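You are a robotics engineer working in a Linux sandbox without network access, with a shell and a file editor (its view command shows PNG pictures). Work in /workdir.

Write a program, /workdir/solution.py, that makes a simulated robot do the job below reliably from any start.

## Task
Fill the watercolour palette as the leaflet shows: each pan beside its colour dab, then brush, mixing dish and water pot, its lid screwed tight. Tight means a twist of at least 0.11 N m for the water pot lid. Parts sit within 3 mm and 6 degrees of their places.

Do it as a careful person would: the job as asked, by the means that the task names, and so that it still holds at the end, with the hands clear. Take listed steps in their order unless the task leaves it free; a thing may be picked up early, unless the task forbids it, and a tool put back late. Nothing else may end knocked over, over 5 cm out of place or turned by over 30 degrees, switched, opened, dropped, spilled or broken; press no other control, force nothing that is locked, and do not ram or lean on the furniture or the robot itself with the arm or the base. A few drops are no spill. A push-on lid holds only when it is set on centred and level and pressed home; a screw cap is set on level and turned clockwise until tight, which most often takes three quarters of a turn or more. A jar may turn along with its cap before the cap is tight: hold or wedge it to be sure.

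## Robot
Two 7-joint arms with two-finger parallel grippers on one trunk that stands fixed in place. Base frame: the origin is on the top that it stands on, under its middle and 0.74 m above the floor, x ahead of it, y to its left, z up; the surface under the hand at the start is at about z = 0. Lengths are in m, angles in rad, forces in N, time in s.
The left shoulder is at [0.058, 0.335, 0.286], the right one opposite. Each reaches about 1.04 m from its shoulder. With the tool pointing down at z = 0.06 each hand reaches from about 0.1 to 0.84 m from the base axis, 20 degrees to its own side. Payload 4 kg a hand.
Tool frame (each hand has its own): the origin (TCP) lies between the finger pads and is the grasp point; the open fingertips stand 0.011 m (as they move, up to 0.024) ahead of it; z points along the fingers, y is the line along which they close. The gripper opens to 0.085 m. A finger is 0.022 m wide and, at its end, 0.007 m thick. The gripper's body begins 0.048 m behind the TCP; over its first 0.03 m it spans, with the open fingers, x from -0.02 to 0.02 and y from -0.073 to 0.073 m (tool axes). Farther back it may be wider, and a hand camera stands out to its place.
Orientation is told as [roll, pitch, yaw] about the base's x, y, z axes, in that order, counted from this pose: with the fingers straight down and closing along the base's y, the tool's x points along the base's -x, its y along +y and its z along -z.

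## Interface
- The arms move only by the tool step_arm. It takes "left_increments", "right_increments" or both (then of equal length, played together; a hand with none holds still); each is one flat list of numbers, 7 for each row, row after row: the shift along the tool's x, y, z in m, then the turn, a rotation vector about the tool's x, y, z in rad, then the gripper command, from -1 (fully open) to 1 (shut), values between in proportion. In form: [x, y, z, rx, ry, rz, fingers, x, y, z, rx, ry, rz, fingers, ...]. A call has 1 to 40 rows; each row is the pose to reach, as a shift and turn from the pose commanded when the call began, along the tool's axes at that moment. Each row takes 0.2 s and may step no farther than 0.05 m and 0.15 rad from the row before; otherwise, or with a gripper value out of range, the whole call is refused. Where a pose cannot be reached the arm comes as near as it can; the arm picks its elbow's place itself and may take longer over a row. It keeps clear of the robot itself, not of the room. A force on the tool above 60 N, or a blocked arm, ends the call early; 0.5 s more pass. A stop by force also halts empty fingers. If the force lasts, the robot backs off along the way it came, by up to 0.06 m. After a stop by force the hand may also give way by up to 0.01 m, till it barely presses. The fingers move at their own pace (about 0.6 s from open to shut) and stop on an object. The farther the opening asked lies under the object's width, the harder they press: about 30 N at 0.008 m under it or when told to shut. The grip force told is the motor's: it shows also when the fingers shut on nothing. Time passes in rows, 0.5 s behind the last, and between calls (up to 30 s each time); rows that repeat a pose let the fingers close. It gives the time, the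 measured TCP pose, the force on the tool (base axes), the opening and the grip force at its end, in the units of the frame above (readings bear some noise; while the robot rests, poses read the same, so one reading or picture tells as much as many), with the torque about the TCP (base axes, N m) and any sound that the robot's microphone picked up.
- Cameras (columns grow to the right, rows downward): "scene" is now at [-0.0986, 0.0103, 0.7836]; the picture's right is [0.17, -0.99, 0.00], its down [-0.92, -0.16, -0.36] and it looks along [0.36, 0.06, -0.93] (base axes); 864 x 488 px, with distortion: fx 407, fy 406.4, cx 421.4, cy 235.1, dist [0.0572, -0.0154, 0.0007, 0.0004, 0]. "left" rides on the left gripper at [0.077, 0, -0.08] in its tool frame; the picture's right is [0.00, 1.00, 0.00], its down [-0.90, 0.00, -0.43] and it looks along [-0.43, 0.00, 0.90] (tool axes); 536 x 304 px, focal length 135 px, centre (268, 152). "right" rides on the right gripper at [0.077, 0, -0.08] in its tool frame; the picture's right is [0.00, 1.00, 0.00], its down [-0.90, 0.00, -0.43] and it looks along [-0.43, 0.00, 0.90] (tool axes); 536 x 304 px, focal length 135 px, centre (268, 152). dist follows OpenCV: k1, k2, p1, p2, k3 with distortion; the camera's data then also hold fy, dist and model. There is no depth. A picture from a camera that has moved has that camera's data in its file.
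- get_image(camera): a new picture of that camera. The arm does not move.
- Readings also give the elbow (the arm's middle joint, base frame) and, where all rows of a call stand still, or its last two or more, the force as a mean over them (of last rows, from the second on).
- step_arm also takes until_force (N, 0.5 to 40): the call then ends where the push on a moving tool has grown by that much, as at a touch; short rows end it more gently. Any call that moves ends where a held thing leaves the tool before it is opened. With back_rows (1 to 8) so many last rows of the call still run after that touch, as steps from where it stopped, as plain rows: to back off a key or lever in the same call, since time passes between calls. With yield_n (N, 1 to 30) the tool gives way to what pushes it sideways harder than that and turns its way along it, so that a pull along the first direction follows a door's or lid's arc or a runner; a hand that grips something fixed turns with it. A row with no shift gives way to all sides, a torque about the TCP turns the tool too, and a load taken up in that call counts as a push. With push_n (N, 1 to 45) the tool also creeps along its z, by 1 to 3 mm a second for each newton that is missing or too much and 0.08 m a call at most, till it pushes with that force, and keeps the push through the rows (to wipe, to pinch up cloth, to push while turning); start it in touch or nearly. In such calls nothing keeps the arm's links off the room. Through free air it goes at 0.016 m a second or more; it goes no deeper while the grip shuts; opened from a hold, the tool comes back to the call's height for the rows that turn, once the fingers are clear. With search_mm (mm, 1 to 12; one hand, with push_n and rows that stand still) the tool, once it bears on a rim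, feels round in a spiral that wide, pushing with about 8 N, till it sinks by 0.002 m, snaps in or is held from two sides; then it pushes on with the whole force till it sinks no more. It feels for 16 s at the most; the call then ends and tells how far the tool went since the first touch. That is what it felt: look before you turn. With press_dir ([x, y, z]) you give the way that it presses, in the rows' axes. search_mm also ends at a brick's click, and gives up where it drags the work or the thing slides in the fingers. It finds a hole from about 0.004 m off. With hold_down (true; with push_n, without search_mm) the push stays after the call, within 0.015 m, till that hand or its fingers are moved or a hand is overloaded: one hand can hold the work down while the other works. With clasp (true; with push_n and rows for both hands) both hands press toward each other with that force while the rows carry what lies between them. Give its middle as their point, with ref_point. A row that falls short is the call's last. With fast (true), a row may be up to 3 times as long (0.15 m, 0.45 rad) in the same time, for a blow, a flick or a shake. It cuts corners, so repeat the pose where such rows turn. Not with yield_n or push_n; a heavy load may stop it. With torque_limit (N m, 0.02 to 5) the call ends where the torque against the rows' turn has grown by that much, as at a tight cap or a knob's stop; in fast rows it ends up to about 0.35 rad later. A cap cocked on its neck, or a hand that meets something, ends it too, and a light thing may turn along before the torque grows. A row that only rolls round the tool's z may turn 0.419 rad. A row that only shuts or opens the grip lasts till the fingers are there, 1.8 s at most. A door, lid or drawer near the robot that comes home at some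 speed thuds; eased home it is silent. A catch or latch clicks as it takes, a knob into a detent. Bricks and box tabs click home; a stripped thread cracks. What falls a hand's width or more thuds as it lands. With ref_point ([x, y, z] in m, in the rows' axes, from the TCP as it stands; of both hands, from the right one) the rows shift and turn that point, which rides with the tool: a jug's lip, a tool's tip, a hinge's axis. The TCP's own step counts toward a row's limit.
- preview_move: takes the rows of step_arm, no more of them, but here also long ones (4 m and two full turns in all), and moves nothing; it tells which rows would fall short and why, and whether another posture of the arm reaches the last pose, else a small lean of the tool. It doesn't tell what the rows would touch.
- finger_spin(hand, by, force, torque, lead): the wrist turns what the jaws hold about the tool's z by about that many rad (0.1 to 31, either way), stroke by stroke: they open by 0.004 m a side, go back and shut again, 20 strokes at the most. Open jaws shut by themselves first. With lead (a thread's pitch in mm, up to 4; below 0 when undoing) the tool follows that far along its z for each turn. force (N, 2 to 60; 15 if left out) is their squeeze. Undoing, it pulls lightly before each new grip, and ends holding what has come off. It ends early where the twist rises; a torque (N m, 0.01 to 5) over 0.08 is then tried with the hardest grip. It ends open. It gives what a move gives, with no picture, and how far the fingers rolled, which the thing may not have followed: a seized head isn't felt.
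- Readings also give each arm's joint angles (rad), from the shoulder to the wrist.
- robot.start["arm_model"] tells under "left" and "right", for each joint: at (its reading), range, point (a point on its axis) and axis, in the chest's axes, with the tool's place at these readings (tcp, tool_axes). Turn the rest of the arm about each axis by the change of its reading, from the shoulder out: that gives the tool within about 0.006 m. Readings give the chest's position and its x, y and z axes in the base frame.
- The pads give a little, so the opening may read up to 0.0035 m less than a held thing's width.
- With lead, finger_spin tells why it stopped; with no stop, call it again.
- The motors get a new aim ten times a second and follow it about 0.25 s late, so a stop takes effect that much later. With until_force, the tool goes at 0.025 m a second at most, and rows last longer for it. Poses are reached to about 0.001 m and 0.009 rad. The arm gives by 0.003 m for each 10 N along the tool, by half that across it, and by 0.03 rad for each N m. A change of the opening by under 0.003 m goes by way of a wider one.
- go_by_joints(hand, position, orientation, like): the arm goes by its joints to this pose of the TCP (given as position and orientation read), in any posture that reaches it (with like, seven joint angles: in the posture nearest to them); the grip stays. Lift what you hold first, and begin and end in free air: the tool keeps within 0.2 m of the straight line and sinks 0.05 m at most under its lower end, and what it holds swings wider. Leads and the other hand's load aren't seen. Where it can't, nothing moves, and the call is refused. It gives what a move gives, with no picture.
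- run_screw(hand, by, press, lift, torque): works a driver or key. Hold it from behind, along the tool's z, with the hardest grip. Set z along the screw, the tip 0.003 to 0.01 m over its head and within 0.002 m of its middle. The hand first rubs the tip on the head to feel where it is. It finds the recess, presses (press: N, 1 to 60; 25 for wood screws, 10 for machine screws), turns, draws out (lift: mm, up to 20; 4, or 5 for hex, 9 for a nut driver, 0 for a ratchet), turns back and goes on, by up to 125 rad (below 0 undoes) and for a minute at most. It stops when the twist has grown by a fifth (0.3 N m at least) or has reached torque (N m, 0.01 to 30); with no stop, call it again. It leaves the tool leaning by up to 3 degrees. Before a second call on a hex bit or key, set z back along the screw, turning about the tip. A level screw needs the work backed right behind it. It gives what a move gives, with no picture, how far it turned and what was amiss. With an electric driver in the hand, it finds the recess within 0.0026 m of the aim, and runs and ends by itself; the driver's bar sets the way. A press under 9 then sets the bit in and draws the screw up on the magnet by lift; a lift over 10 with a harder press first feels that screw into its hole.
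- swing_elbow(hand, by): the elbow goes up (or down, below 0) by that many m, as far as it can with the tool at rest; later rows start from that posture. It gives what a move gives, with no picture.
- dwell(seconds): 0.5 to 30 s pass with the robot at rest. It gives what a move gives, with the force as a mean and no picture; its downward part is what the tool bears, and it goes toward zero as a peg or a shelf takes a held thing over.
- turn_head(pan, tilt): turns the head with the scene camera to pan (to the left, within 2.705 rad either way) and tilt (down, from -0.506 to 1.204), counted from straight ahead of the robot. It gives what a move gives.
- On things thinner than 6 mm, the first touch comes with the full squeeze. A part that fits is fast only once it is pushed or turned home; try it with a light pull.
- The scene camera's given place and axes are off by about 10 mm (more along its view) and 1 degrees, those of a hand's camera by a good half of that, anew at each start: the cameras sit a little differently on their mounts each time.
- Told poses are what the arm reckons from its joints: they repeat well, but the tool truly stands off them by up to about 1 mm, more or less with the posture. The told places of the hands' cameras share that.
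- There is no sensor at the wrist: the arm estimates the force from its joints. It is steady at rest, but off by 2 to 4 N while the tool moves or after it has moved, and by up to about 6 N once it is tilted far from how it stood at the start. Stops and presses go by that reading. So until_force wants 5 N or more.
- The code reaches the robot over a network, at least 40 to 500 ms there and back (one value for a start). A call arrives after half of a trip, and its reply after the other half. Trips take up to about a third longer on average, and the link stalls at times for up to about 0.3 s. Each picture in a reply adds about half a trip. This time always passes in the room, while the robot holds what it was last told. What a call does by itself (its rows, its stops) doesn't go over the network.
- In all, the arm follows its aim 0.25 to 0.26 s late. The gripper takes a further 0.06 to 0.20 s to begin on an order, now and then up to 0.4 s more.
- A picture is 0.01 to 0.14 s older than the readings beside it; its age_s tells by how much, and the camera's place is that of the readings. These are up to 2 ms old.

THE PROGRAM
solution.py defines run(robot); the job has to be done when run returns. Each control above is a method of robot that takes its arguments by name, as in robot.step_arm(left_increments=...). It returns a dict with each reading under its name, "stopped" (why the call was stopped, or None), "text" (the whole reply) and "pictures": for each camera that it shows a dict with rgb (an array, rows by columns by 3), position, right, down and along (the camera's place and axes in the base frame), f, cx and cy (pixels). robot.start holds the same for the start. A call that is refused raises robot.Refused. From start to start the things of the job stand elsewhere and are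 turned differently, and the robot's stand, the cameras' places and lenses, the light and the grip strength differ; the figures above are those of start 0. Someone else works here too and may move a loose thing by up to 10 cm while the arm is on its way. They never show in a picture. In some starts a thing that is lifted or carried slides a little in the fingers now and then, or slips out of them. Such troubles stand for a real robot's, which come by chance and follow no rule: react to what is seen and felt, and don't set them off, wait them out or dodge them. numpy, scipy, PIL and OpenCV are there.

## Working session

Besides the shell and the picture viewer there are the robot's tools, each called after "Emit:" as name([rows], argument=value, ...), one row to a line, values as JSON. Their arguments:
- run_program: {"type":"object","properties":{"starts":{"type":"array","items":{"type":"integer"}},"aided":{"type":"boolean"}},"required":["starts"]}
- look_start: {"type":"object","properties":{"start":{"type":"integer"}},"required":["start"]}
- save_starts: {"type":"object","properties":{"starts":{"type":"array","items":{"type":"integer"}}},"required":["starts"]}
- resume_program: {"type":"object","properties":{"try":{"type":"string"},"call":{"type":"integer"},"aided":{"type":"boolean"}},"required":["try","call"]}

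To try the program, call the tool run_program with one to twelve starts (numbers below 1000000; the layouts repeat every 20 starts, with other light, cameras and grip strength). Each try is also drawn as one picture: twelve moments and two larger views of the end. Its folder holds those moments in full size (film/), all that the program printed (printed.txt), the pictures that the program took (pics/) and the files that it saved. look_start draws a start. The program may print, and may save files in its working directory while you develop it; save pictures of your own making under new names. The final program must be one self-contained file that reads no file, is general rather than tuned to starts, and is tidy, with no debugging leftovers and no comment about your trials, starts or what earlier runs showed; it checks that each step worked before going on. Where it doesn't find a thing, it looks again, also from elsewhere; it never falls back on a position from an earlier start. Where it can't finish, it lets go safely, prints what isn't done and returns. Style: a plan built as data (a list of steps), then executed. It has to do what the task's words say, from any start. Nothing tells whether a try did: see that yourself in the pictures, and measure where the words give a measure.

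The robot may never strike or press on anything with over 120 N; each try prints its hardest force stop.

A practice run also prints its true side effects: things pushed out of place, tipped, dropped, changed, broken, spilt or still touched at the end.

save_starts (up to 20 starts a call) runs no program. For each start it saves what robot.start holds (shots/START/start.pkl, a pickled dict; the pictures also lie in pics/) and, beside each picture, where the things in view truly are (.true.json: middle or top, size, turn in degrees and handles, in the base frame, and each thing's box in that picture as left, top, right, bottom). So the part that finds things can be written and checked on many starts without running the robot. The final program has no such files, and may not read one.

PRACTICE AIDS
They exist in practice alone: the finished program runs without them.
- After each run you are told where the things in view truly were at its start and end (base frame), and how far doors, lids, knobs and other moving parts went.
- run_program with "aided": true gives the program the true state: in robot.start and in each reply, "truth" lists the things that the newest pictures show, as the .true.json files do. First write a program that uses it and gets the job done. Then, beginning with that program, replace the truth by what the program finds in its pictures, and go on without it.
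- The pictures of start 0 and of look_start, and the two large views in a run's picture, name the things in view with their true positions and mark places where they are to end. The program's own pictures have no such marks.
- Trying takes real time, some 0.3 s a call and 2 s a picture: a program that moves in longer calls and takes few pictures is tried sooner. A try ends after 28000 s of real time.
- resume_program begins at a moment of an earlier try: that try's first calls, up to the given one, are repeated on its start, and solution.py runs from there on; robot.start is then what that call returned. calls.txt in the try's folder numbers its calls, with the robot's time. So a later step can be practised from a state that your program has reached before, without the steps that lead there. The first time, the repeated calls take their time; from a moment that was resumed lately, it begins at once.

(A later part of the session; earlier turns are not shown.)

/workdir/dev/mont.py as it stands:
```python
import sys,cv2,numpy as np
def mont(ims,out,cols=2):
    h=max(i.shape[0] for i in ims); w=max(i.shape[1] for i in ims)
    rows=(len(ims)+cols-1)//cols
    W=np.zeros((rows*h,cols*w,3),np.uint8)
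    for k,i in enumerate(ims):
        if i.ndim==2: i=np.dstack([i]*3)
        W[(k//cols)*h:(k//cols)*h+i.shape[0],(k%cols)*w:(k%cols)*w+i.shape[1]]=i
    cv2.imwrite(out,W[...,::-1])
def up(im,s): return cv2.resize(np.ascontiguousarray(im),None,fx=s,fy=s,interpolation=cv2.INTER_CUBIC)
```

```bash
cd /workdir/runs/005_start0; sed -n '4,11p' printed.txt; grep -A4 STOP printed.txt | grep -v '^--' | sed -n '11,50p' | cut -c1-150; grep '^   [0-9]' printed.txt | grep -v pre; grep '^\[(' printed.txt
```

```text
STOP stopped in row 1 (left hand): the force on the tool changed by as much as was asked; the commanded pose now lies on the row's line, as far along as the tool got
l 11.4 [0.4396 0.0993 0.0239] err [-0.4 -0.7  8.9] F [-1.4  1.8  1.4] gap 0.0 24.4 []
l 12.8 [0.4398 0.0993 0.0239] err [0.2 0.  0. ] F [-1.1  1.2  1.1] gap 0.0 24.0 []
l 14.4 [0.4401 0.1006 0.0401] err [0.1 0.6 0.1] F [-0.5  0.1  2.6] gap 0.0443 0.0 []
STOP stopped in row 1 (left hand): the force on the tool changed by as much as was asked; the commanded pose now lies on the row's line, as far along as the tool got
l 16.4 [0.4404 0.1009 0.0218] err [0.4 0.9 6.8] F [-1.7  0.1  2.6] gap 0.0446 0.0 []
l 17.8 [0.4405 0.1009 0.0219] err [0.1 0.  0.1] F [-1.5 -0.1  2.1] gap 0.0443 0.1 []
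l 19.0 [0.4398 0.1    0.1004] err [-0.2  0.   0.4] F [-0.4 -1.3  0.3] gap 0.0443 0.1 []
l 37.6 [0.2794 0.1212 0.0481] err [ 1.1 -0.4  3.6] F [ 2.6  1.4 -0.9] gap 0.0187 17.0 []
    expected 0.0475
l 39.3 [0.278  0.1213 0.0487] err [-1.4  0.1  0.6] F [-0.5 -0.5  0.6] gap 0.0274 0.0 []
l 40.3 [0.2773 0.1217 0.0837] err [-1.   0.1  1.2] F [-1.1 -1.6  0.3] gap 0.0274 0.0 []
STOP stopped in row 1 (left hand): the force on the tool changed by as much as was asked; the commanded pose now lies on the row's line, as far along 
l 60.7 [0.3404 0.145  0.0471] err [-0.4 -0.1  3.3] F [ 0.4 -1.   1.6] gap 0.0299 17.6 []
    expected 0.0468
l 62.6 [0.3395 0.1452 0.0472] err [-0.9  0.2  0.1] F [-2.1 -0.1  1.3] gap 0.036 0.1 []
l 63.6 [0.3399 0.146  0.0818] err [-0.9  0.9 -0. ] F [-1.5  1.6 -0.7] gap 0.036 0.1 []
STOP stopped in row 1 (left hand): the force on the tool changed by as much as was asked; the commanded pose now lies on the row's line, as far along 
l 83.7 [0.2778 0.0527 0.0502] err [-0.9  0.7  6.4] F [-1.6  0.9  2.1] gap 0.0299 17.6 []
    expected 0.0468
l 85.1 [0.2779 0.0527 0.0508] err [0.1 0.  0.6] F [-0.8  1.1  6.1] gap 0.0331 0.5 []
l 86.1 [0.2777 0.052  0.0818] err [-1.  0. -0.] F [-0.5  0.4  0.9] gap 0.0331 0.0 []
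STOP stopped in row 1 (left hand): the force on the tool changed by as much as was asked; the commanded pose now lies on the row's line, as far along 
l 107.7 [0.2792 0.0288 0.0484] err [0.4 0.  4.6] F [-2.  -0.9  0.9] gap 0.0299 17.7 []
    expected 0.0468
l 109.3 [0.2782 0.0285 0.0482] err [-1.  -0.3 -0.2] F [-2.2 -0.1  0.8] gap 0.036 0.1 []
l 110.4 [0.2779 0.0285 0.0812] err [-0.9 -0.3 -0.6] F [0.4 0.4 0.1] gap 0.036 0.0 []
STOP stopped in row 1 (right hand): the force on the tool changed by as much as was asked; the commanded pose now lies on the row's line, as far along
r 135.6 [0.3096 0.0824 0.0501] err [-0.2 -0.6  3.5] F [-0.1 -1.8  1.1] gap 0.0083 16.2 []
    expected 0.0496
r 137.2 [0.3096 0.0826 0.05  ] err [ 0.   0.2 -0.1] F [-0.3 -1.8 -0.3] gap 0.0137 0.1 []
r 138.3 [0.3102 0.0818 0.0843] err [ 0.4 -1.2 -0.3] F [ 1.1 -1.4  0.4] gap 0.0137 0.1 []
STOP stopped in row 1 (right hand): the force on the tool changed by as much as was asked; the commanded pose now lies on the row's line, as far along
r 158.7 [ 0.279  -0.0276  0.0464] err [-0.1 -0.4  2.2] F [ 0.9 -0.7  1.5] gap 0.0436 17.3 []
    expected 0.0472
r 160.5 [ 0.2799 -0.0278  0.0467] err [ 0.9 -0.2  0.3] F [ 1.3 -0.2  1.1] gap 0.0515 0.0 []
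r 161.5 [ 0.2791 -0.0276  0.0825] err [-0.  -0.4  0.3] F [ 1.   0.1 -0.1] gap 0.0515 0.1 []
STOP stopped in row 1 (right hand): the force on the tool changed by as much as was asked; the commanded pose now lies on the row's line, as far along
r 181.5 [ 0.342  -0.0274  0.0546] err [ 0.3 -0.5  4.3] F [ 1.9 -0.8  0.9] gap 0.036 18.0 []
    expected 0.0533
r 183.1 [ 0.3421 -0.0273  0.0545] err [ 0.1  0.1 -0.1] F [ 2.3 -0.5 -0.6] gap 0.0443 0.0 []
r 184.2 [ 0.3416 -0.027   0.0883] err [-0.1 -0.1  0. ] F [ 0.3  0.  -1.1] gap 0.0443 0.1 []
STOP stopped in row 1 (right hand): the force on the tool changed by as much as was asked; the commanded pose now lies on the row's line, as far along
r 202.1 [ 0.3416 -0.0268  0.0764] err [-0.1  0.1 16.4] F [ 0.8 -1.4  0.2] gap 0.0346 18.2 []
   30 on square water pot [0.342, -0.027, 0.036] -180.0 0
['t: 238.6', 'right_position: [0.3421, -0.0269, 0.0731]', 'right_orientation: [-0.007, 0.005, 0.428]', 'right_force: [0.7, -0.8, 0.2]', 'right_mean fo
   31 spun square water pot [0.342, -0.027, 0.036] 178.0 0
   1 grip paint pan [0.418, 0.234, 0.013] -33.0 0
   2 over paint pan [0.277, 0.121, 0.043] 90.0 0
   3 after paint pan [0.278, 0.121, 0.024] 90.0 0
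   5 grip paint pan [0.427, 0.336, 0.013] -93.0 0
   6 over paint pan [0.339, 0.145, 0.043] -89.0 0
   7 after paint pan [0.34, 0.144, 0.024] -90.0 0
   9 grip paint pan [0.343, 0.38, 0.013] 81.0 1
   10 over paint pan [0.277, 0.053, 0.043] 90.0 1
   11 after paint pan [0.279, 0.052, 0.024] 90.0 0
   13 grip paint pan [0.399, 0.426, 0.013] -72.0 1
   14 over paint pan [0.278, 0.028, 0.043] -89.0 1
   15 after paint pan [0.28, 0.029, 0.024] -90.0 0
   17 grip pocket brush [0.413, -0.235, 0.018] -90.0 9
   18 over pocket brush [0.31, 0.078, 0.047] -90.0 9
   19 after pocket brush [0.31, 0.079, 0.03] -90.0 9
   21 grip mixing dish [0.367, -0.3, 0.014] -81.0 0
   22 over mixing dish [0.28, -0.026, 0.044] -81.0 0
   23 after mixing dish [0.279, -0.027, 0.026] -81.0 0
   25 grip square water pot [0.333, -0.15, 0.024] -90.0 0
   26 over square water pot [0.343, -0.027, 0.053] 180.0 1
   27 after square water pot [0.343, -0.027, 0.036] 180.0 0
   28 grip paint parts board [0.331, -0.225, 0.01] -90.0 0
   29 over water pot lid [0.342, -0.026, 0.07] -90.0 0
   30 on square water pot [0.342, -0.027, 0.036] -180.0 0
   31 spun square water pot [0.342, -0.027, 0.036] 178.0 0
   32 spun square water pot [0.342, -0.027, 0.036] -178.0 0
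   33 after water pot lid [0.342, -0.027, 0.053] 93.0 0
   34 leaflet palette leaflet [0.611, 0.113, 0.133] -93.0 0
   35 leaflet palette leaflet [0.611, 0.113, 0.133] -93.0 0
[('pocket brush', [0.413, -0.235, 0.018], [0.134, 0.009, 0.009], -90.0), ('square water pot', [0.333, -0.15, 0.024], [0.036, 0.036, 0.036], -90.0), ('mixing dish', [0.366, -0.301, 0.014], [0.044, 0.044, 0.015], -81.0), ('water pot lid', [0.333, -0.222, 0.012], [0.034, 0.034, 0.012], -90.0)]
```

```bash
cd /workdir/dev; grep -n finger_spin ../runs/005_start0/calls.txt; python3 -c "
from mont import *; import pickle
S=pickle.load(open('../runs/005_start0/shots.pkl','rb'))
a=[up(S[i][0]['rgb'][90:220,188:348],2.2) for i in (4,5,6,7,2,14,15,18,22,26,29,33)]
mont(a,'../pics/a.png',4)
mont([up(S[35][0]['rgb'][::-1,::-1][100:260,150:400],4)],'../pics/b.png',1)
"; cd ..; cat dev/base.py > solution.py; cat >> solution.py <<'EOF'
def run(robot):
    for tq in (0.15,0.2,0.25,0.3,0.4,0.5,0.7,1.0):
        o=robot.finger_spin(hand='right',by=3,force=15,torque=tq,lead=2); print(tq,[l for l in o['text'].split('\n') if not l.startswith(('left','chest','head','right_j','right_e','right_f','right_m'))])
        o=robot.get_image(camera='right'); print('    ',[(t['name'],t['centre'],t['yaw'],t['tilt']) for t in o['truth'] if 'pot' in t['name'] or 'brush' in t['name']])
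EOF
```

```text
133:133 238.6 s finger_spin
135:135 261.1 s finger_spin
```

View /workdir/pics/a.png

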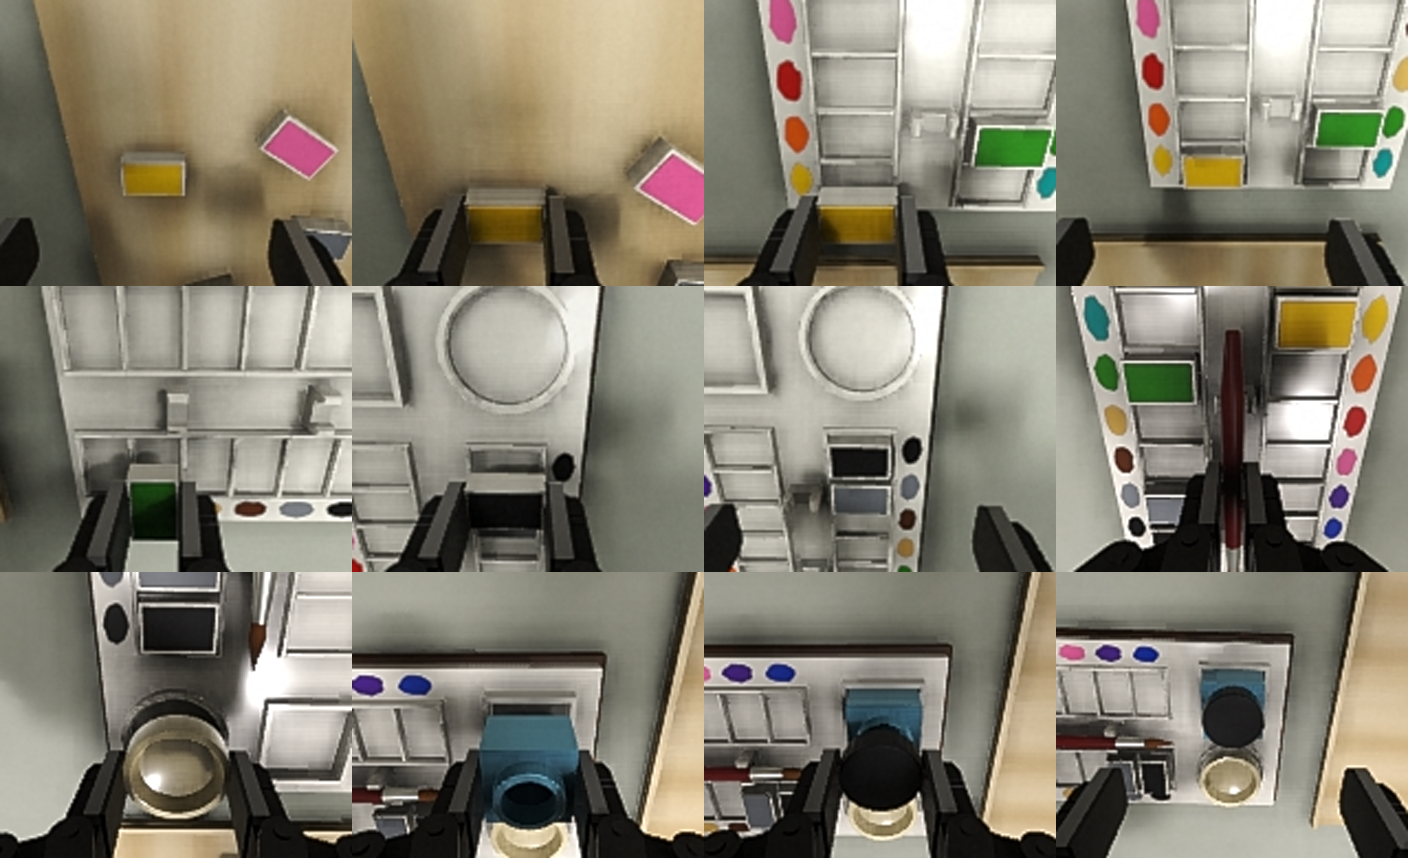

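View /workdir/pics/b.png

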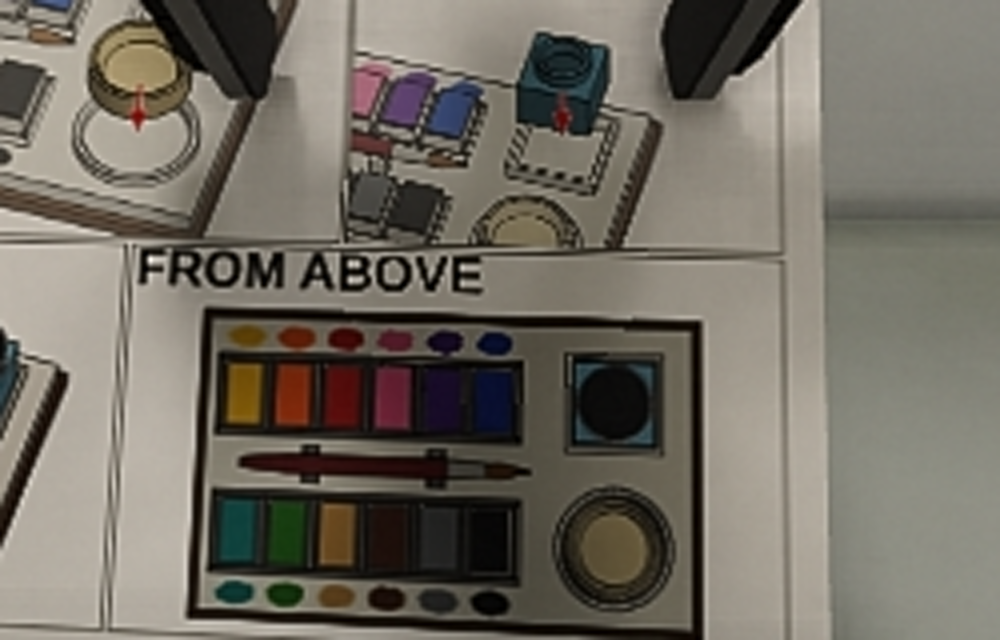

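Emit:
resume_program(try="005_start0", call=135, aided=true)

```text
start 0: the program ran to its end; ended at 400 s after 16 calls; force stops 0; side effects: none; picture: runs/006_start0/film.png
truly, at the start (base frame, m): paint pan middle [0.43, 0.336, 0.012], turned -93.0 degrees; paint pan middle [0.147, 0.206, 0.006], turned -37.0 degrees; paint pan middle [0.173, -0.171, 0.006], turned -28.0 degrees; paint pan middle [0.363, 0.323, 0.012], turned -126.0 degrees; paint pan middle [0.217, -0.302, 0.012], turned 134.0 degrees; paint pan middle [0.304, 0.289, 0.012], turned 5.0 degrees; paint pan middle [0.418, 0.233, 0.012], turned -33.0 degrees; paint pan middle [0.177, 0.344, 0.006], turned 3.0 degrees; paint pan middle [0.234, -0.252, 0.012], turned -139.0 degrees; paint pan middle [0.344, 0.38, 0.012], turned 81.0 degrees; paint pan middle [0.401, 0.426, 0.012], turned -72.0 degrees; pocket brush middle [0.413, -0.235, 0.018], turned -90.0 degrees; square water pot middle [0.333, -0.15, 0.024], turned -90.0 degrees; mixing dish middle [0.366, -0.301, 0.014], turned -81.0 degrees; water pot lid middle [0.333, -0.222, 0.012], turned -90.0 degrees; palette leaflet middle [0.611, 0.113, 0.133], turned -93.0 degrees
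truly, at the end (base frame, m): paint pan middle [0.343, 0.143, 0.024], turned -92.0 degrees; paint pan middle [0.147, 0.206, 0.006], turned -37.0 degrees; paint pan middle [0.173, -0.171, 0.006], turned -28.0 degrees; paint pan middle [0.363, 0.323, 0.012], turned -126.0 degrees; paint pan middle [0.218, -0.302, 0.012], turned 134.0 degrees; paint pan middle [0.304, 0.289, 0.012], turned 5.0 degrees; paint pan middle [0.28, 0.122, 0.024], turned 88.0 degrees; paint pan middle [0.177, 0.344, 0.006], turned 3.0 degrees; paint pan middle [0.235, -0.252, 0.012], turned -139.0 degrees; paint pan middle [0.279, 0.053, 0.024], turned 88.0 degrees; paint pan middle [0.278, 0.03, 0.024], turned -92.0 degrees; pocket brush middle [0.31, 0.079, 0.03], turned -92.0 degrees; square water pot middle [0.34, -0.028, 0.036], turned 177.0 degrees; mixing dish middle [0.276, -0.026, 0.026], turned -83.0 degrees; water pot lid middle [0.34, -0.028, 0.053], turned 87.0 degrees; watercolour palette middle [0.31, 0.05, 0.016], turned -92.0 degrees
]', 'right_torque: [-0.06, 0.34, -0.07]', 'right_grip_force: 0.0', 'fingers rolled: 0.035', 'strokes: 2', 'stopped: the twist at the wrist rose to the torque asked for']
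     [('pocket brush', [0.31, 0.079, 0.03], -90.0, 9), ('square water pot', [0.342, -0.027, 0.036], -180.0, 0), ('water pot lid', [0.342, -0.027, 0.053], 90.0, 0)]
0.3 ['t: 311.7', 'right_position: [0.342, -0.0269, 0.0736]', 'right_orientation: [0.002, 0.002, 2.48]', 'right_torque: [0.03, 0.36, -0.11]', 'right_grip_force: 0.1', 'fingers rolled: 0.035', 'strokes: 2', 'stopped: the twist at the wrist rose to the torque asked for']
     [('pocket brush', [0.31, 0.079, 0.03], -90.0, 9), ('square water pot', [0.342, -0.027, 0.036], -178.0, 0), ('water pot lid', [0.342, -0.027, 0.053], 92.0, 0)]
0.4 ['t: 327.3', 'right_position: [0.3421, -0.0272, 0.0735]', 'right_orientation: [0.002, 0.0, 2.754]', 'right_torque: [0.07, 0.02, -0.06]', 'right_grip_force: 0.1', 'fingers rolled: 0.593', 'strokes: 2', 'stopped: the twist at the wrist rose to the torque asked for']
     [('pocket brush', [0.31, 0.079, 0.03], -90.0, 9), ('square water pot', [0.342, -0.027, 0.036], 179.0, 0), ('water pot lid', [0.342, -0.027, 0.053], 89.0, 0)]
0.5 ['t: 340.3', 'right_position: [0.3419, -0.0274, 0.0737]', 'right_orientation: [0.0, 0.0, 2.51]', 'right_torque: [0.02, 0.26, -0.16]', 'right_grip_force: 0.1', 'fingers rolled: 0.14', 'strokes: 2', 'stopped: the twist at the wrist rose to the torque asked for']
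     [('pocket brush', [0.31, 0.079, 0.03], -90.0, 9), ('square water pot', [0.342, -0.027, 0.036], -179.0, 0), ('water pot lid', [0.342, -0.027, 0.053], 91.0, 0)]
0.7 ['t: 370.6', 'right_position: [0.3414, -0.0271, 0.0744]', 'right_orientation: [0.0, 0.0, 1.773]', 'right_torque: [-0.06, 0.14, -0.02]', 'right_grip_force: 0.1', 'fingers rolled: 2.286', 'strokes: 4', 'stopped: it turns too hard, or the strokes slip, at about 0.63 N m']
     [('pocket brush', [0.31, 0.079, 0.03], -91.0, 9), ('square water pot', [0.342, -0.027, 0.036], 179.0, 0), ('water pot lid', [0.342, -0.027, 0.053], 89.0, 0)]
1.0 ['t: 399.7', 'right_position: [0.3404, -0.026, 0.075]', 'right_orientation: [0.0, 0.002, 1.696]', 'right_torque: [0.03, -0.18, -0.04]', 'right_grip_force: 0.0', 'fingers rolled: 1.868', 'strokes: 4', 'stopped: it turns too hard, or the strokes slip, at about 0.60 N m']
     [('pocket brush', [0.31, 0.079, 0.03], -92.0, 9), ('square water pot', [0.34, -0.028, 0.036], 177.0, 0), ('water pot lid', [0.34, -0.028, 0.053], 87.0, 0)]
```

```bash
cd /workdir/runs/; cat 006*/printed.txt | sed 's/right_//g; s/the twist at the wrist //' 
```

```text
0.15 ['t: 273.8', 'position: [0.3426, -0.0268, 0.073]', 'orientation: [0.006, 0.002, 2.962]', 'torque: [-0.14, 0.32, -0.01]', 'grip_force: 0.1', 'fingers rolled: 0.035', 'strokes: 2', 'stopped: rose to the torque asked for']
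     [('pocket brush', [0.31, 0.079, 0.03], -90.0, 9), ('square water pot', [0.342, -0.027, 0.036], -179.0, 0), ('water pot lid', [0.342, -0.027, 0.053], 91.0, 0)]
0.2 ['t: 286.6', 'position: [0.3424, -0.0271, 0.0731]', 'orientation: [0.004, 0.003, 2.766]', 'torque: [-0.26, -0.03, 0.21]', 'grip_force: 0.1', 'fingers rolled: 0.035', 'strokes: 2', 'stopped: rose to the torque asked for']
     [('pocket brush', [0.31, 0.079, 0.03], -90.0, 9), ('square water pot', [0.342, -0.027, 0.036], -180.0, 0), ('water pot lid', [0.342, -0.027, 0.053], 90.0, 0)]
0.25 ['t: 299.0', 'position: [0.3422, -0.0269, 0.0735]', 'orientation: [0.002, 0.002, 2.625]', 'torque: [-0.06, 0.34, -0.07]', 'grip_force: 0.0', 'fingers rolled: 0.035', 'strokes: 2', 'stopped: rose to the torque asked for']
     [('pocket brush', [0.31, 0.079, 0.03], -90.0, 9), ('square water pot', [0.342, -0.027, 0.036], -180.0, 0), ('water pot lid', [0.342, -0.027, 0.053], 90.0, 0)]
0.3 ['t: 311.7', 'position: [0.342, -0.0269, 0.0736]', 'orientation: [0.002, 0.002, 2.48]', 'torque: [0.03, 0.36, -0.11]', 'grip_force: 0.1', 'fingers rolled: 0.035', 'strokes: 2', 'stopped: rose to the torque asked for']
     [('pocket brush', [0.31, 0.079, 0.03], -90.0, 9), ('square water pot', [0.342, -0.027, 0.036], -178.0, 0), ('water pot lid', [0.342, -0.027, 0.053], 92.0, 0)]
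0.4 ['t: 327.3', 'position: [0.3421, -0.0272, 0.0735]', 'orientation: [0.002, 0.0, 2.754]', 'torque: [0.07, 0.02, -0.06]', 'grip_force: 0.1', 'fingers rolled: 0.593', 'strokes: 2', 'stopped: rose to the torque asked for']
     [('pocket brush', [0.31, 0.079, 0.03], -90.0, 9), ('square water pot', [0.342, -0.027, 0.036], 179.0, 0), ('water pot lid', [0.342, -0.027, 0.053], 89.0, 0)]
0.5 ['t: 340.3', 'position: [0.3419, -0.0274, 0.0737]', 'orientation: [0.0, 0.0, 2.51]', 'torque: [0.02, 0.26, -0.16]', 'grip_force: 0.1', 'fingers rolled: 0.14', 'strokes: 2', 'stopped: rose to the torque asked for']
     [('pocket brush', [0.31, 0.079, 0.03], -90.0, 9), ('square water pot', [0.342, -0.027, 0.036], -179.0, 0), ('water pot lid', [0.342, -0.027, 0.053], 91.0, 0)]
0.7 ['t: 370.6', 'position: [0.3414, -0.0271, 0.0744]', 'orientation: [0.0, 0.0, 1.773]', 'torque: [-0.06, 0.14, -0.02]', 'grip_force: 0.1', 'fingers rolled: 2.286', 'strokes: 4', 'stopped: it turns too hard, or the strokes slip, at about 0.63 N m']
     [('pocket brush', [0.31, 0.079, 0.03], -91.0, 9), ('square water pot', [0.342, -0.027, 0.036], 179.0, 0), ('water pot lid', [0.342, -0.027, 0.053], 89.0, 0)]
1.0 ['t: 399.7', 'position: [0.3404, -0.026, 0.075]', 'orientation: [0.0, 0.002, 1.696]', 'torque: [0.03, -0.18, -0.04]', 'grip_force: 0.0', 'fingers rolled: 1.868', 'strokes: 4', 'stopped: it turns too hard, or the strokes slip, at about 0.60 N m']
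     [('pocket brush', [0.31, 0.079, 0.03], -92.0, 9), ('square water pot', [0.34, -0.028, 0.036], 177.0, 0), ('water pot lid', [0.34, -0.028, 0.053], 87.0, 0)]
```

```bash
cd /workdir
cat > dev/p1_geometry.py <<'EOF'
"""Fill the watercolour palette: twelve pans, brush, mixing dish, water pot and its lid.

The colour dabs on the palette calibrate the cameras and give the reference colours.
Every part is measured from close by, gripped, measured again in the fingers, set down
by touch and checked in its place.  Poses are 4 x 4 matrices in the base frame.
"""
import itertools
from dataclasses import dataclass, field

import cv2
import numpy as np
from scipy.optimize import least_squares
from scipy.spatial.transform import Rotation


# ---------------------------------------------------------------- geometry

UP = np.array([0.0, 0.0, 1.0])


def frame(position=(0, 0, 0), turn=(0, 0, 0)):
    """Pose from a position and a rotation vector or matrix."""
    pose = np.eye(4)
    turn = np.asarray(turn, float)
    pose[:3, :3] = turn if turn.ndim == 2 else cv2.Rodrigues(turn)[0]
    pose[:3, 3] = position
    return pose


def flat(x, y, z, yaw=0.0):
    return frame((x, y, z), (0, 0, yaw))


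def inverse(pose):
    return frame(-pose[:3, :3].T @ pose[:3, 3], pose[:3, :3].T)


def apply(pose, points):
    return np.asarray(points, float) @ pose[:3, :3].T + pose[:3, 3]


def raised(pose, by):
    return frame(UP * by) @ pose


def turn_of(pose):
    return Rotation.from_matrix(pose[:3, :3]).as_rotvec()


def yaw_of(pose):
    return np.arctan2(pose[1, 0] - pose[0, 1], pose[0, 0] + pose[1, 1])


def tilt_of(pose):
    return np.arccos(np.clip(pose[2, 2], -1, 1))


def apart(a, b):
    """Level distance between two poses."""
    return np.linalg.norm(a[:2, 3] - b[:2, 3])


def blend(a, b, share):
    step = inverse(a) @ b
    return a @ frame(step[:3, 3] * share, turn_of(step) * share)


def wrap(angle):
    return (angle + np.pi) % (2 * np.pi) - np.pi


def unit(vectors):
    return vectors / np.maximum(np.linalg.norm(vectors, axis=-1, keepdims=True), 1e-12)


def lattice(xs, ys, zs):
    return np.stack(np.meshgrid(xs, ys, zs, indexing="ij"), -1).reshape(-1, 3).astype(float)


def oblong(half_x, half_y, z):
    return np.array([(half_x, half_y, z), (-half_x, half_y, z),
                     (-half_x, -half_y, z), (half_x, -half_y, z)])


def ring(radius, z, count=24):
    angles = np.arange(count) * 2 * np.pi / count
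    return np.c_[radius * np.cos(angles), radius * np.sin(angles), np.full(count, z)]


EOF
cat > dev/p2_things.py <<'EOF'
# ---------------------------------------------------------------- the things

# Rough colours, as shares of the palette's white, in the order of the dabs.
PAINTS = {
    "yellow": (1.00, 0.82, 0.12), "orange": (0.98, 0.42, 0.11), "red": (0.82, 0.12, 0.12),
    "pink": (0.97, 0.42, 0.68), "purple": (0.35, 0.18, 0.62), "blue": (0.16, 0.27, 0.78),
    "teal": (0.10, 0.62, 0.63), "green": (0.22, 0.60, 0.16), "ochre": (0.93, 0.76, 0.39),
    "brown": (0.42, 0.22, 0.16), "grey": (0.55, 0.57, 0.64), "black": (0.13, 0.13, 0.14),
}
COLOURS = {**PAINTS, "brush": (0.40, 0.09, 0.11), "dish": (0.95, 0.88, 0.68),
           "pot": (0.27, 0.53, 0.65), "lid": (0.15, 0.15, 0.17), "white": (0.95, 0.95, 0.95)}

# The palette's frame lies on the table under the middle of the dabs.
FLOOR = 0.018
DABS = lattice([0.0573, -0.0573], 0.058 - 0.0232 * np.arange(6), [FLOOR + 0.0006])
ROW = 0.0313
SEATS_Y = -0.114


EOF
cat > dev/p3_vision.py <<'EOF'
# ---------------------------------------------------------------- pictures

CAMERA_IN_TOOL = frame((0.077, 0, -0.08), [[0, -0.9033, -0.4289], [1, 0, 0], [0, -0.4289, 0.9033]])


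def fingertip(gap):
    """How far the fingertips stand ahead of the TCP at this opening."""
    return np.sqrt(0.057 ** 2 - (gap / 2 - 0.0055) ** 2) - 0.0326


@dataclass
class Camera:
    """What has been learnt about a camera: its mounting error and its colours."""
    mount: np.ndarray = field(default_factory=frame)
    white: np.ndarray = field(default_factory=lambda: np.full(3, 210.0))
    colours: dict = field(default_factory=lambda: {k: np.array(c) for k, c in COLOURS.items()})


class View:
    """One picture with the geometry of the camera that took it."""

    def __init__(self, picture, camera, tool=None, gap=None):
        self.camera, self.rgb = camera, np.asarray(picture["rgb"], np.float32)
        axes = np.array([picture[k] for k in ("right", "down", "along")]).T
        self.told = frame(picture["position"], Rotation.from_matrix(axes).as_matrix())
        self.focal = np.array([picture["f"], picture.get("fy", picture["f"])])
        self.centre = np.array([picture["cx"], picture["cy"]]) - 0.5
        self.dist = np.asarray(picture.get("dist", np.zeros(5)), float)
        self.clear = np.ones(self.rgb.shape[:2], np.uint8)
        self.blobs = None
        if tool is not None:
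            self.told = blend(self.told, tool @ CAMERA_IN_TOOL, 0.5)
            self.tool = self.told @ inverse(CAMERA_IN_TOOL)
            self.mask_fingers(gap)

    @property
    def pose(self):
        return self.told @ self.camera.mount

    def mask_fingers(self, gap):
        tip = fingertip(gap)
        for side in (-1, 1):
            pad = lattice([-0.012, 0.012], side * (gap / 2 + np.array([0, 0.009])), [tip + 0.001, -0.02])
            link = np.r_[lattice([-0.016, 0.016], side * (gap / 2 + np.array([0.004, 0.018])), [tip - 0.018]),
                         lattice([-0.021, 0.021], [side * 0.01, side * 0.08], [-0.048])]
            for piece in (pad, link):
                hull = cv2.convexHull(np.round(self.project(apply(self.tool, piece))).astype(np.int32))
                cv2.fillConvexPoly(self.clear, hull, 0)

    def project(self, points, pose=None):
        seen = apply(inverse(self.pose if pose is None else pose), points)
        xy = np.clip(seen[..., :2] / np.maximum(seen[..., 2:], 1e-3), -50, 50)
        if self.dist.any():
            k1, k2, p1, p2, k3 = self.dist
            r2 = np.minimum((xy ** 2).sum(-1, keepdims=True), 2.0)
            skew = np.array([p2, p1])
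            xy = xy * (1 + r2 * (k1 + r2 * (k2 + r2 * k3)) + 2 * (xy @ skew)[..., None]) + r2 * skew
        return xy * self.focal + self.centre

    def on_level(self, pixels, z):
        """Where the rays through these pixels meet the level z."""
        xy = (np.asarray(pixels, float).reshape(-1, 2) - self.centre) / self.focal
        if self.dist.any():
            xy = cv2.undistortPoints(xy[:, None], np.eye(3), self.dist)[:, 0]
        pose = self.pose
        rays = np.c_[xy, np.ones(len(xy))] @ pose[:3, :3].T
        return pose[:3, 3] + rays * (z - pose[2, 3]) / np.minimum(rays[:, 2:], -1e-3)

    def shows(self, pixels):
        return pick(self.clear, pixels, cv2.INTER_NEAREST) > 0

    def colour_at(self, pixels):
        return pick(self.rgb, pixels) / self.camera.white


def pick(image, pixels, method=cv2.INTER_LINEAR):
    """The image's values at a list or a grid of pixels."""
    grid = np.asarray(pixels, np.float32)
    values = cv2.remap(image, grid.reshape(-1, grid.shape[-2], 2), None, method)
    return values.reshape(grid.shape[:-1] + image.shape[2:])


def tone(colour):
    """Colour as hue and saturation, with a lesser weight on the brightness."""
    total = np.sum(colour, -1, keepdims=True) + 0.15
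    return np.concatenate([(np.asarray(colour) + 0.05) / total, 0.13 * np.log(total)], -1)


def tone_gap(a, b):
    return np.linalg.norm(tone(a) - tone(b), axis=-1)


# ---------------------------------------------------------------- the palette

def spot_palette(view, near=(0.35, 0.0), reach=0.45):
    """Rough pose of the palette: where the pattern of dabs fits best."""
    step = 0.002
    span = np.arange(-reach - 0.09, reach + 0.09, step)
    grid = lattice(near[0] + span, near[1] + span, DABS[:1, 2]).reshape(len(span), len(span), 3)
    pixels = view.project(grid)
    top = view.colour_at(pixels).astype(np.float32)
    white = cv2.blur(cv2.dilate(top, np.ones((9, 9))), (5, 5))
    tones, shown = tone(top / np.maximum(white, 0.2)), view.shows(pixels)
    likeness = [shown * np.exp(-((tones - tone(c)) ** 2).sum(-1) / (0.6 * tone_gap(c, np.ones(3))) ** 2)
                for c in PAINTS.values()]
    rim = 43
    size = len(span) - 2 * rim
    best, pose = 3.0, None
    for yaw in np.radians(np.arange(-180, 180, 2)):
        offsets = np.round(apply(flat(0, 0, 0, yaw), DABS)[:, :2] / step).astype(int) + rim
        score = sum(image[i:i + size, j:j + size] for image, (i, j) in zip(likeness, offsets))
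        _, peak, _, (j, i) = cv2.minMaxLoc(cv2.blur(score, (3, 3)))
        if peak > best:
            best, pose = peak, flat(*grid[i + rim, j + rim, :2], 0, yaw)
    return pose


def trace_dab(view, palette, middle):
    """Pixel of the middle, colour and surrounding white of the dab near this point, or None."""
    spokes = ring(1, 0, 40) * (0.005, 0.0085, 0)
    radii = np.linspace(0, 1.7, 52)
    each = np.arange(len(spokes))
    for _ in range(4):
        pixels = view.project(apply(palette, middle + spokes[:, None] * radii[:, None]))
        if not view.shows(pixels[:, :42]).all():
            return None
        colours = view.colour_at(pixels)
        colour = np.median(colours[:, :14], (0, 1))
        change = np.linalg.norm(colours - colour, axis=-1)
        level = max(0.5 * np.median(change[:, 38:45]), 0.04)
        edge = np.argmax(change > level, 1)
        inner, outer = change[each, edge - 1], change[each, edge]
        radius = radii[edge - 1] + radii[1] * np.clip((level - inner) / (outer - inner + 1e-9), 0, 1)
        moments = cv2.moments((spokes[:, :2] * radius[:, None] * 1000).astype(np.float32))
        if moments["m00"] < 20:
            return None
        middle = middle + np.array([moments["m10"], moments["m01"], 0]) / moments["m00"] / 1000
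    if (edge > 0).all() and 100 < moments["m00"] < 175:
        return view.project(apply(palette, middle)), colour, np.median(colours[:, 40:46], (0, 1))
    return None


def trace_dabs(view, palette):
    """The dabs that show whole and in their own colours: {index: (pixel, colour, white)}."""
    found = {}
    for index, name in enumerate(PAINTS):
        dab = trace_dab(view, palette, DABS[index])
        if dab and min(PAINTS, key=lambda n: tone_gap(dab[1] / dab[2], view.camera.colours[n])) == name:
            found[index] = dab
    return found


def dab_errors(view, dabs, palette, camera_pose=None):
    pixels = np.array([dab[0] for dab in dabs.values()])
    return (view.project(apply(palette, DABS[list(dabs)]), camera_pose) - pixels).ravel()


def fit_palette(view, palette):
    """The palette's pose, refined on the dabs in one view; None if they are not there."""
    dabs = trace_dabs(view, palette)
    if len(dabs) < 3:
        return None

    def errors(x):
        return np.r_[dab_errors(view, dabs, palette @ flat(x[0], x[1], 0, x[2])), 10 * x[2]]

    fit = least_squares(errors, np.zeros(3), loss="soft_l1", f_scale=0.2, x_scale=(1, 1, 10))
    return palette @ flat(fit.x[0], fit.x[1], 0, fit.x[2]) if np.median(abs(fit.fun)) < 0.6 else None


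def fit_camera(camera, sightings, palette, palette_known=False):
    """Learn a camera's mount and colours from (view, dabs) pairs; gives palette pose and misfit."""
    slack = 1e-5 if palette_known else 1.0
    spread = np.array([0.008] * 3 + [0.015] * 3 + [slack] * 3)

    def poses(x):
        x = x * spread
        return frame(x[:3], x[3:6]), palette @ flat(x[6], x[7], 0, x[8])

    def errors(x):
        mount, pose = poses(x)
        return np.concatenate([dab_errors(v, dabs, pose, v.told @ mount) for v, dabs in sightings] + [0.3 * x])

    fit = least_squares(errors, least_squares(errors, np.zeros(9), x_scale="jac").x,
                        loss="soft_l1", f_scale=0.4, x_scale="jac")
    camera.mount, pose = poses(fit.x)
    for index, name in enumerate(PAINTS):
        seen = [dabs[index][1] / dabs[index][2] for _, dabs in sightings if index in dabs]
        if seen:
            camera.colours[name] = np.median(seen, 0)
    camera.white = camera.white * np.median([dab[2] for _, dabs in sightings for dab in dabs.values()], 0)
    return pose, max(np.median(abs(dab_errors(v, dabs, pose))) for v, dabs in sightings)


EOF
cat > dev/build.sh <<'EOF'
#!/bin/sh
cd /workdir/dev; cat p[0-9]*.py > sol.py; cp sol.py ../solution.py
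[ "$1" = dbg ] && cat dbg.py >> ../solution.py
python3 -m py_compile ../solution.py; wc -l ../solution.py
EOF
chmod +x dev/build.sh; dev/build.sh; cd dev; cat > t_pal.py <<'EOF'
from sol import *; import pickle,time,json
np.set_printoptions(precision=3,suppress=True,linewidth=170)
rel=[]
for f in ('004','005'):
    for s in pickle.load(open(f'../runs/{f}_start0/shots.pkl','rb')):
        d=inverse(CAMERA_IN_TOOL)@inverse(frame(s[1],s[2]))@View(s[0],Camera()).told; rel.append(np.r_[d[:3,3],turn_of(d)])
print(np.mean(rel,0)*1000)
for s in range(20):
    d=pickle.load(open(f'../shots/{s}/start.pkl','rb')); c=Camera(); v=View(d['pictures']['scene'],c); t=time.time()
    P=spot_palette(v)
    if P is None: print(s,'none'); continue
    db=trace_dabs(v,P); P2=fit_palette(v,P)
    if db: fit_camera(c,[(v,db)],P,True)
    print(s,P[:2,3],np.degrees(yaw_of(P)).round(),len(db),None if P2 is None else np.degrees(yaw_of(P2)).round(1),c.white.round(),c.colours['ochre'],c.colours['grey'],c.colours['red'],round(time.time()-t,1))
EOF
python3 t_pal.py
```

```text
302 ../solution.py
[ 0.239  0.137 -0.348 -1.995 -0.421  0.867]
0 [0.308 0.1  ] 2.0 11 0.4 [213. 202. 193.] [0.859 0.721 0.428] [0.498 0.516 0.565] [0.655 0.145 0.126] 1.8
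1 [0.322 0.002] 0.0 10 -0.5 [187. 191. 188.] [0.823 0.714 0.485] [0.414 0.444 0.483] [0.586 0.15  0.136] 2.1
2 [0.294 0.092] 0.0 9 0.2 [183. 177. 175.] [0.855 0.734 0.465] [0.55 0.57 0.64] [0.632 0.158 0.143] 2.3
3 [0.308 0.034] 0.0 11 -0.4 [201. 190. 178.] [0.86  0.717 0.416] [0.5   0.509 0.538] [0.705 0.176 0.148] 2.4
4 [0.272 0.094] 0.0 10 -0.2 [237. 238. 236.] [0.871 0.79  0.555] [0.558 0.588 0.623] [0.639 0.166 0.153] 1.5
5 [0.31  0.178] -2.0 11 -1.6 [168. 175. 175.] [0.846 0.701 0.427] [0.422 0.461 0.509] [0.632 0.152 0.147] 1.5
6 [0.294 0.188] -2.0 11 -1.0 [217. 205. 188.] [0.846 0.718 0.417] [0.471 0.483 0.504] [0.616 0.125 0.097] 1.5
7 [ 0.308 -0.016] 0.0 9 0.8 [196. 183. 166.] [0.93 0.76 0.39] [0.471 0.479 0.488] [0.82 0.12 0.12] 1.4
8 [0.304 0.086] 0.0 5 0.5 [204. 189. 180.] [0.854 0.756 0.522] [0.559 0.566 0.572] [0.82 0.12 0.12] 1.5
9 [0.3   0.188] 0.0 3 0.4 [165. 165. 161.] [0.851 0.755 0.528] [0.444 0.467 0.489] [0.82 0.12 0.12] 2.0
10 [0.308 0.08 ] 0.0 11 -0.9 [213. 205. 185.] [0.854 0.719 0.408] [0.496 0.497 0.502] [0.7   0.181 0.147] 1.2
11 [0.254 0.156] 0.0 11 1.1 [221. 214. 193.] [0.896 0.787 0.515] [0.55  0.561 0.572] [0.637 0.132 0.091] 1.2
12 [ 0.27  -0.004] 0.0 9 -0.8 [247. 243. 227.] [0.921 0.821 0.577] [0.586 0.588 0.598] [0.82 0.12 0.12] 1.2
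13 [0.274 0.   ] 2.0 11 1.8 [204. 209. 196.] [0.888 0.764 0.45 ] [0.509 0.532 0.563] [0.721 0.181 0.163] 1.2
14 [0.298 0.074] -2.0 8 -1.0 [180. 167. 145.] [0.85  0.724 0.443] [0.497 0.499 0.504] [0.82 0.12 0.12] 2.0
15 [0.314 0.194] 0.0 6 -0.4 [203. 203. 194.] [0.872 0.766 0.536] [0.531 0.553 0.594] [0.82 0.12 0.12] 1.5
16 [0.314 0.036] 0.0 4 -0.9 [164. 151. 134.] [0.88  0.786 0.575] [0.507 0.503 0.511] [0.82 0.12 0.12] 1.3
17 [ 0.316 -0.03 ] 0.0 11 -0.3 [170. 174. 172.] [0.833 0.717 0.442] [0.42  0.451 0.504] [0.624 0.127 0.121] 1.8
18 [ 0.3  -0.01] 0.0 7 0.3 [238. 242. 235.] [0.868 0.776 0.544] [0.555 0.58  0.622] [0.82 0.12 0.12] 1.8
19 [0.296 0.096] 0.0 7 0.2 [215. 200. 182.] [0.881 0.761 0.473] [0.542 0.535 0.556] [0.82 0.12 0.12] 1.4
```

```bash
cd /workdir/dev; cat > t_col.py <<'EOF'
from sol import *; import pickle,time,json
from mont import *
np.set_printoptions(precision=2,suppress=True,linewidth=170)
def truth(s):
    L=json.load(open(f'../shots/{s}/pics/000_scene.true.json'))['things']; pans=[t for t in L if t['name']=='paint pan']
    names=list(PAINTS)
    for m in {0:['purple'],5:['purple'],6:['purple','ochre'],9:['purple'],17:['blue']}.get(s,[]): names.remove(m)
    assert len(names)==len(pans),(s,len(pans))
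    T=dict(zip(names,pans))
    for t in L:
        for k,n in (('brush','pocket brush'),('pot','square water pot'),('dish','mixing dish'),('lid','water pot lid')):
            if t['name']==n: T[k]=t
    return T
def scene(s):
    d=pickle.load(open(f'../shots/{s}/start.pkl','rb')); c=Camera(); v=View(d['pictures']['scene'],c)
    P=spot_palette(v); db=trace_dabs(v,P); fit_camera(c,[(v,db)],P,True); c.colours=Camera().colours
    return d,v,P
if __name__=='__main__':
    C={}; tiles=[]; SC={}
    for s in range(20):
        SC[s]=scene(s); d,v,P=SC[s]
        try: T=truth(s)
        except AssertionError as e: print(e); continue
        row=[]
        for n in list(COLOURS)[:16]:
            if n not in T: row.append(np.zeros((64,64,3),np.uint8)); continue
            b=T[n]['box']; px=np.array([[(b[0]+b[2])/2-.5,(b[1]+b[3])/2-1.5]]); C.setdefault(n,[]).append(v.colour_at(px)[0])
            row.append(up(cv2.getRectSubPix(v.rgb.astype(np.uint8),(32,32),tuple(px[0])),2))
        if s in (1,4,7,9,11,12,14,15,16,19): tiles+=row
    pickle.dump(SC,open('scenes.pkl','wb'))
    for n,c in C.items(): print(n,np.median(c,0),np.sort(tone_gap(np.array(c),np.median(c,0)))[[len(c)//2,-2,-1]])
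    mont(tiles,'../pics/a.png',16)
EOF
python3 t_col.py
```

```text
Traceback (most recent call last):
  File "/workdir/dev/t_col.py", line 27, in <module>
    b=T[n]['box']; px=np.array([[(b[0]+b[2])/2-.5,(b[1]+b[3])/2-1.5]]); C.setdefault(n,[]).append(v.colour_at(px)[0])
      ~~~~^^^^^^^
KeyError: 'box'
```

View /workdir/pics/a.png

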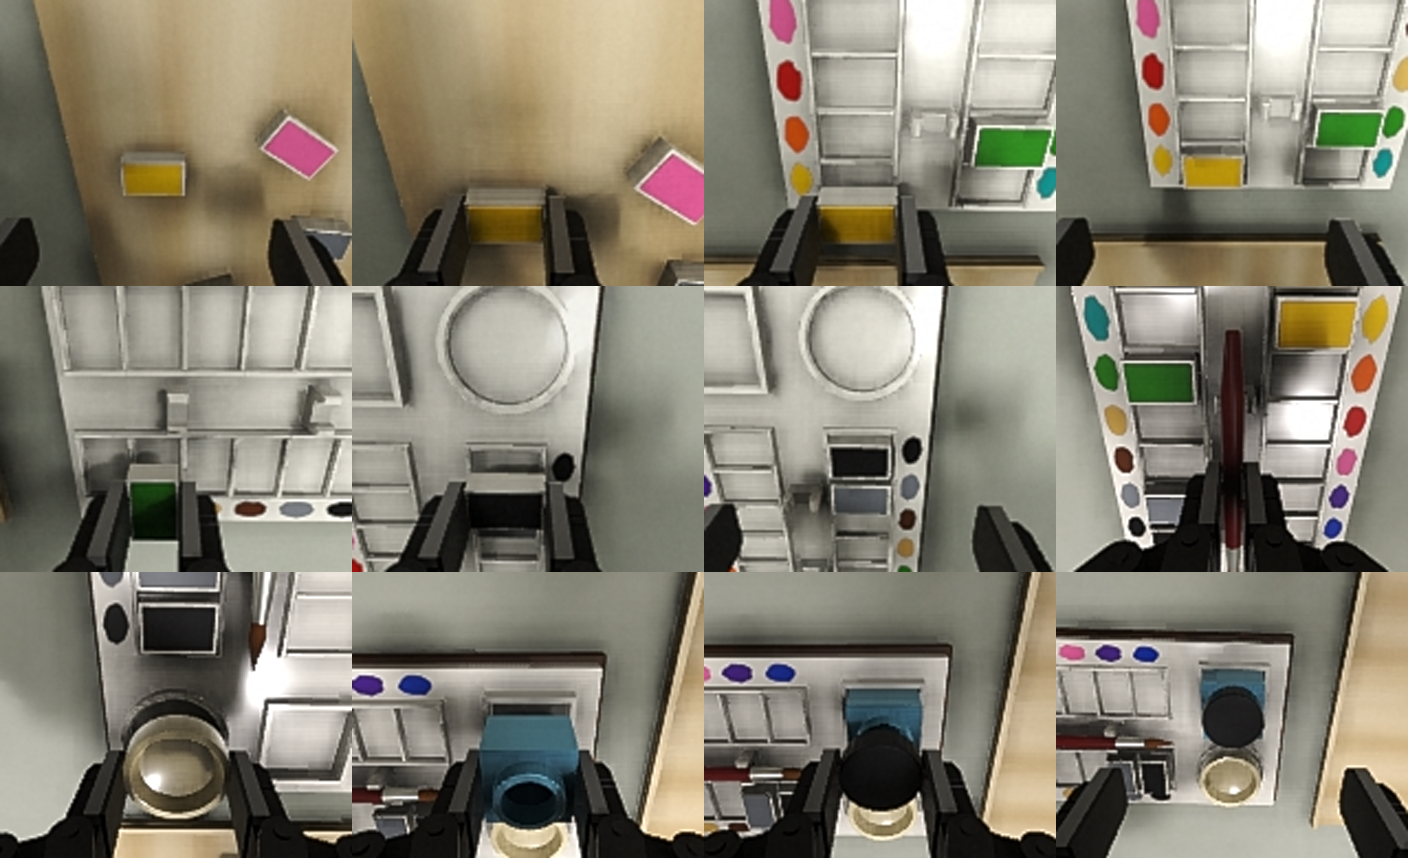

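```bash
cd /workdir/dev; sed -i "s/if n not in T: row/if n not in T or 'box' not in T[n]: row/" t_col.py; rm ../pics/a.png; python3 t_col.py
```

```text
yellow [0.95 0.77 0.09] [0.03 0.04 0.12]
orange [1.05 0.47 0.13] [0.02 0.09 0.1 ]
red [1.   0.24 0.23] [0.01 0.04 0.06]
pink [1.01 0.43 0.71] [0.02 0.04 0.05]
blue [0.21 0.35 0.96] [0.02 0.04 0.06]
teal [0.11 0.62 0.62] [0.02 0.04 0.04]
green [0.17 0.49 0.12] [0.03 0.07 0.17]
ochre [0.94 0.78 0.39] [0.01 0.05 0.18]
brown [0.5  0.3  0.24] [0.02 0.03 0.04]
grey [0.46 0.5  0.53] [0.02 0.04 0.06]
black [0.08 0.08 0.08] [0.03 0.06 0.1 ]
brush [0.57 0.36 0.31] [0.04 0.08 0.09]
dish [1.02 0.98 0.89] [0.02 0.04 0.07]
pot [0.39 0.54 0.61] [0.03 0.09 0.23]
lid [0.29 0.29 0.3 ] [0.03 0.06 0.08]
purple [0.34 0.18 0.67] [0.02 0.07 0.07]
```

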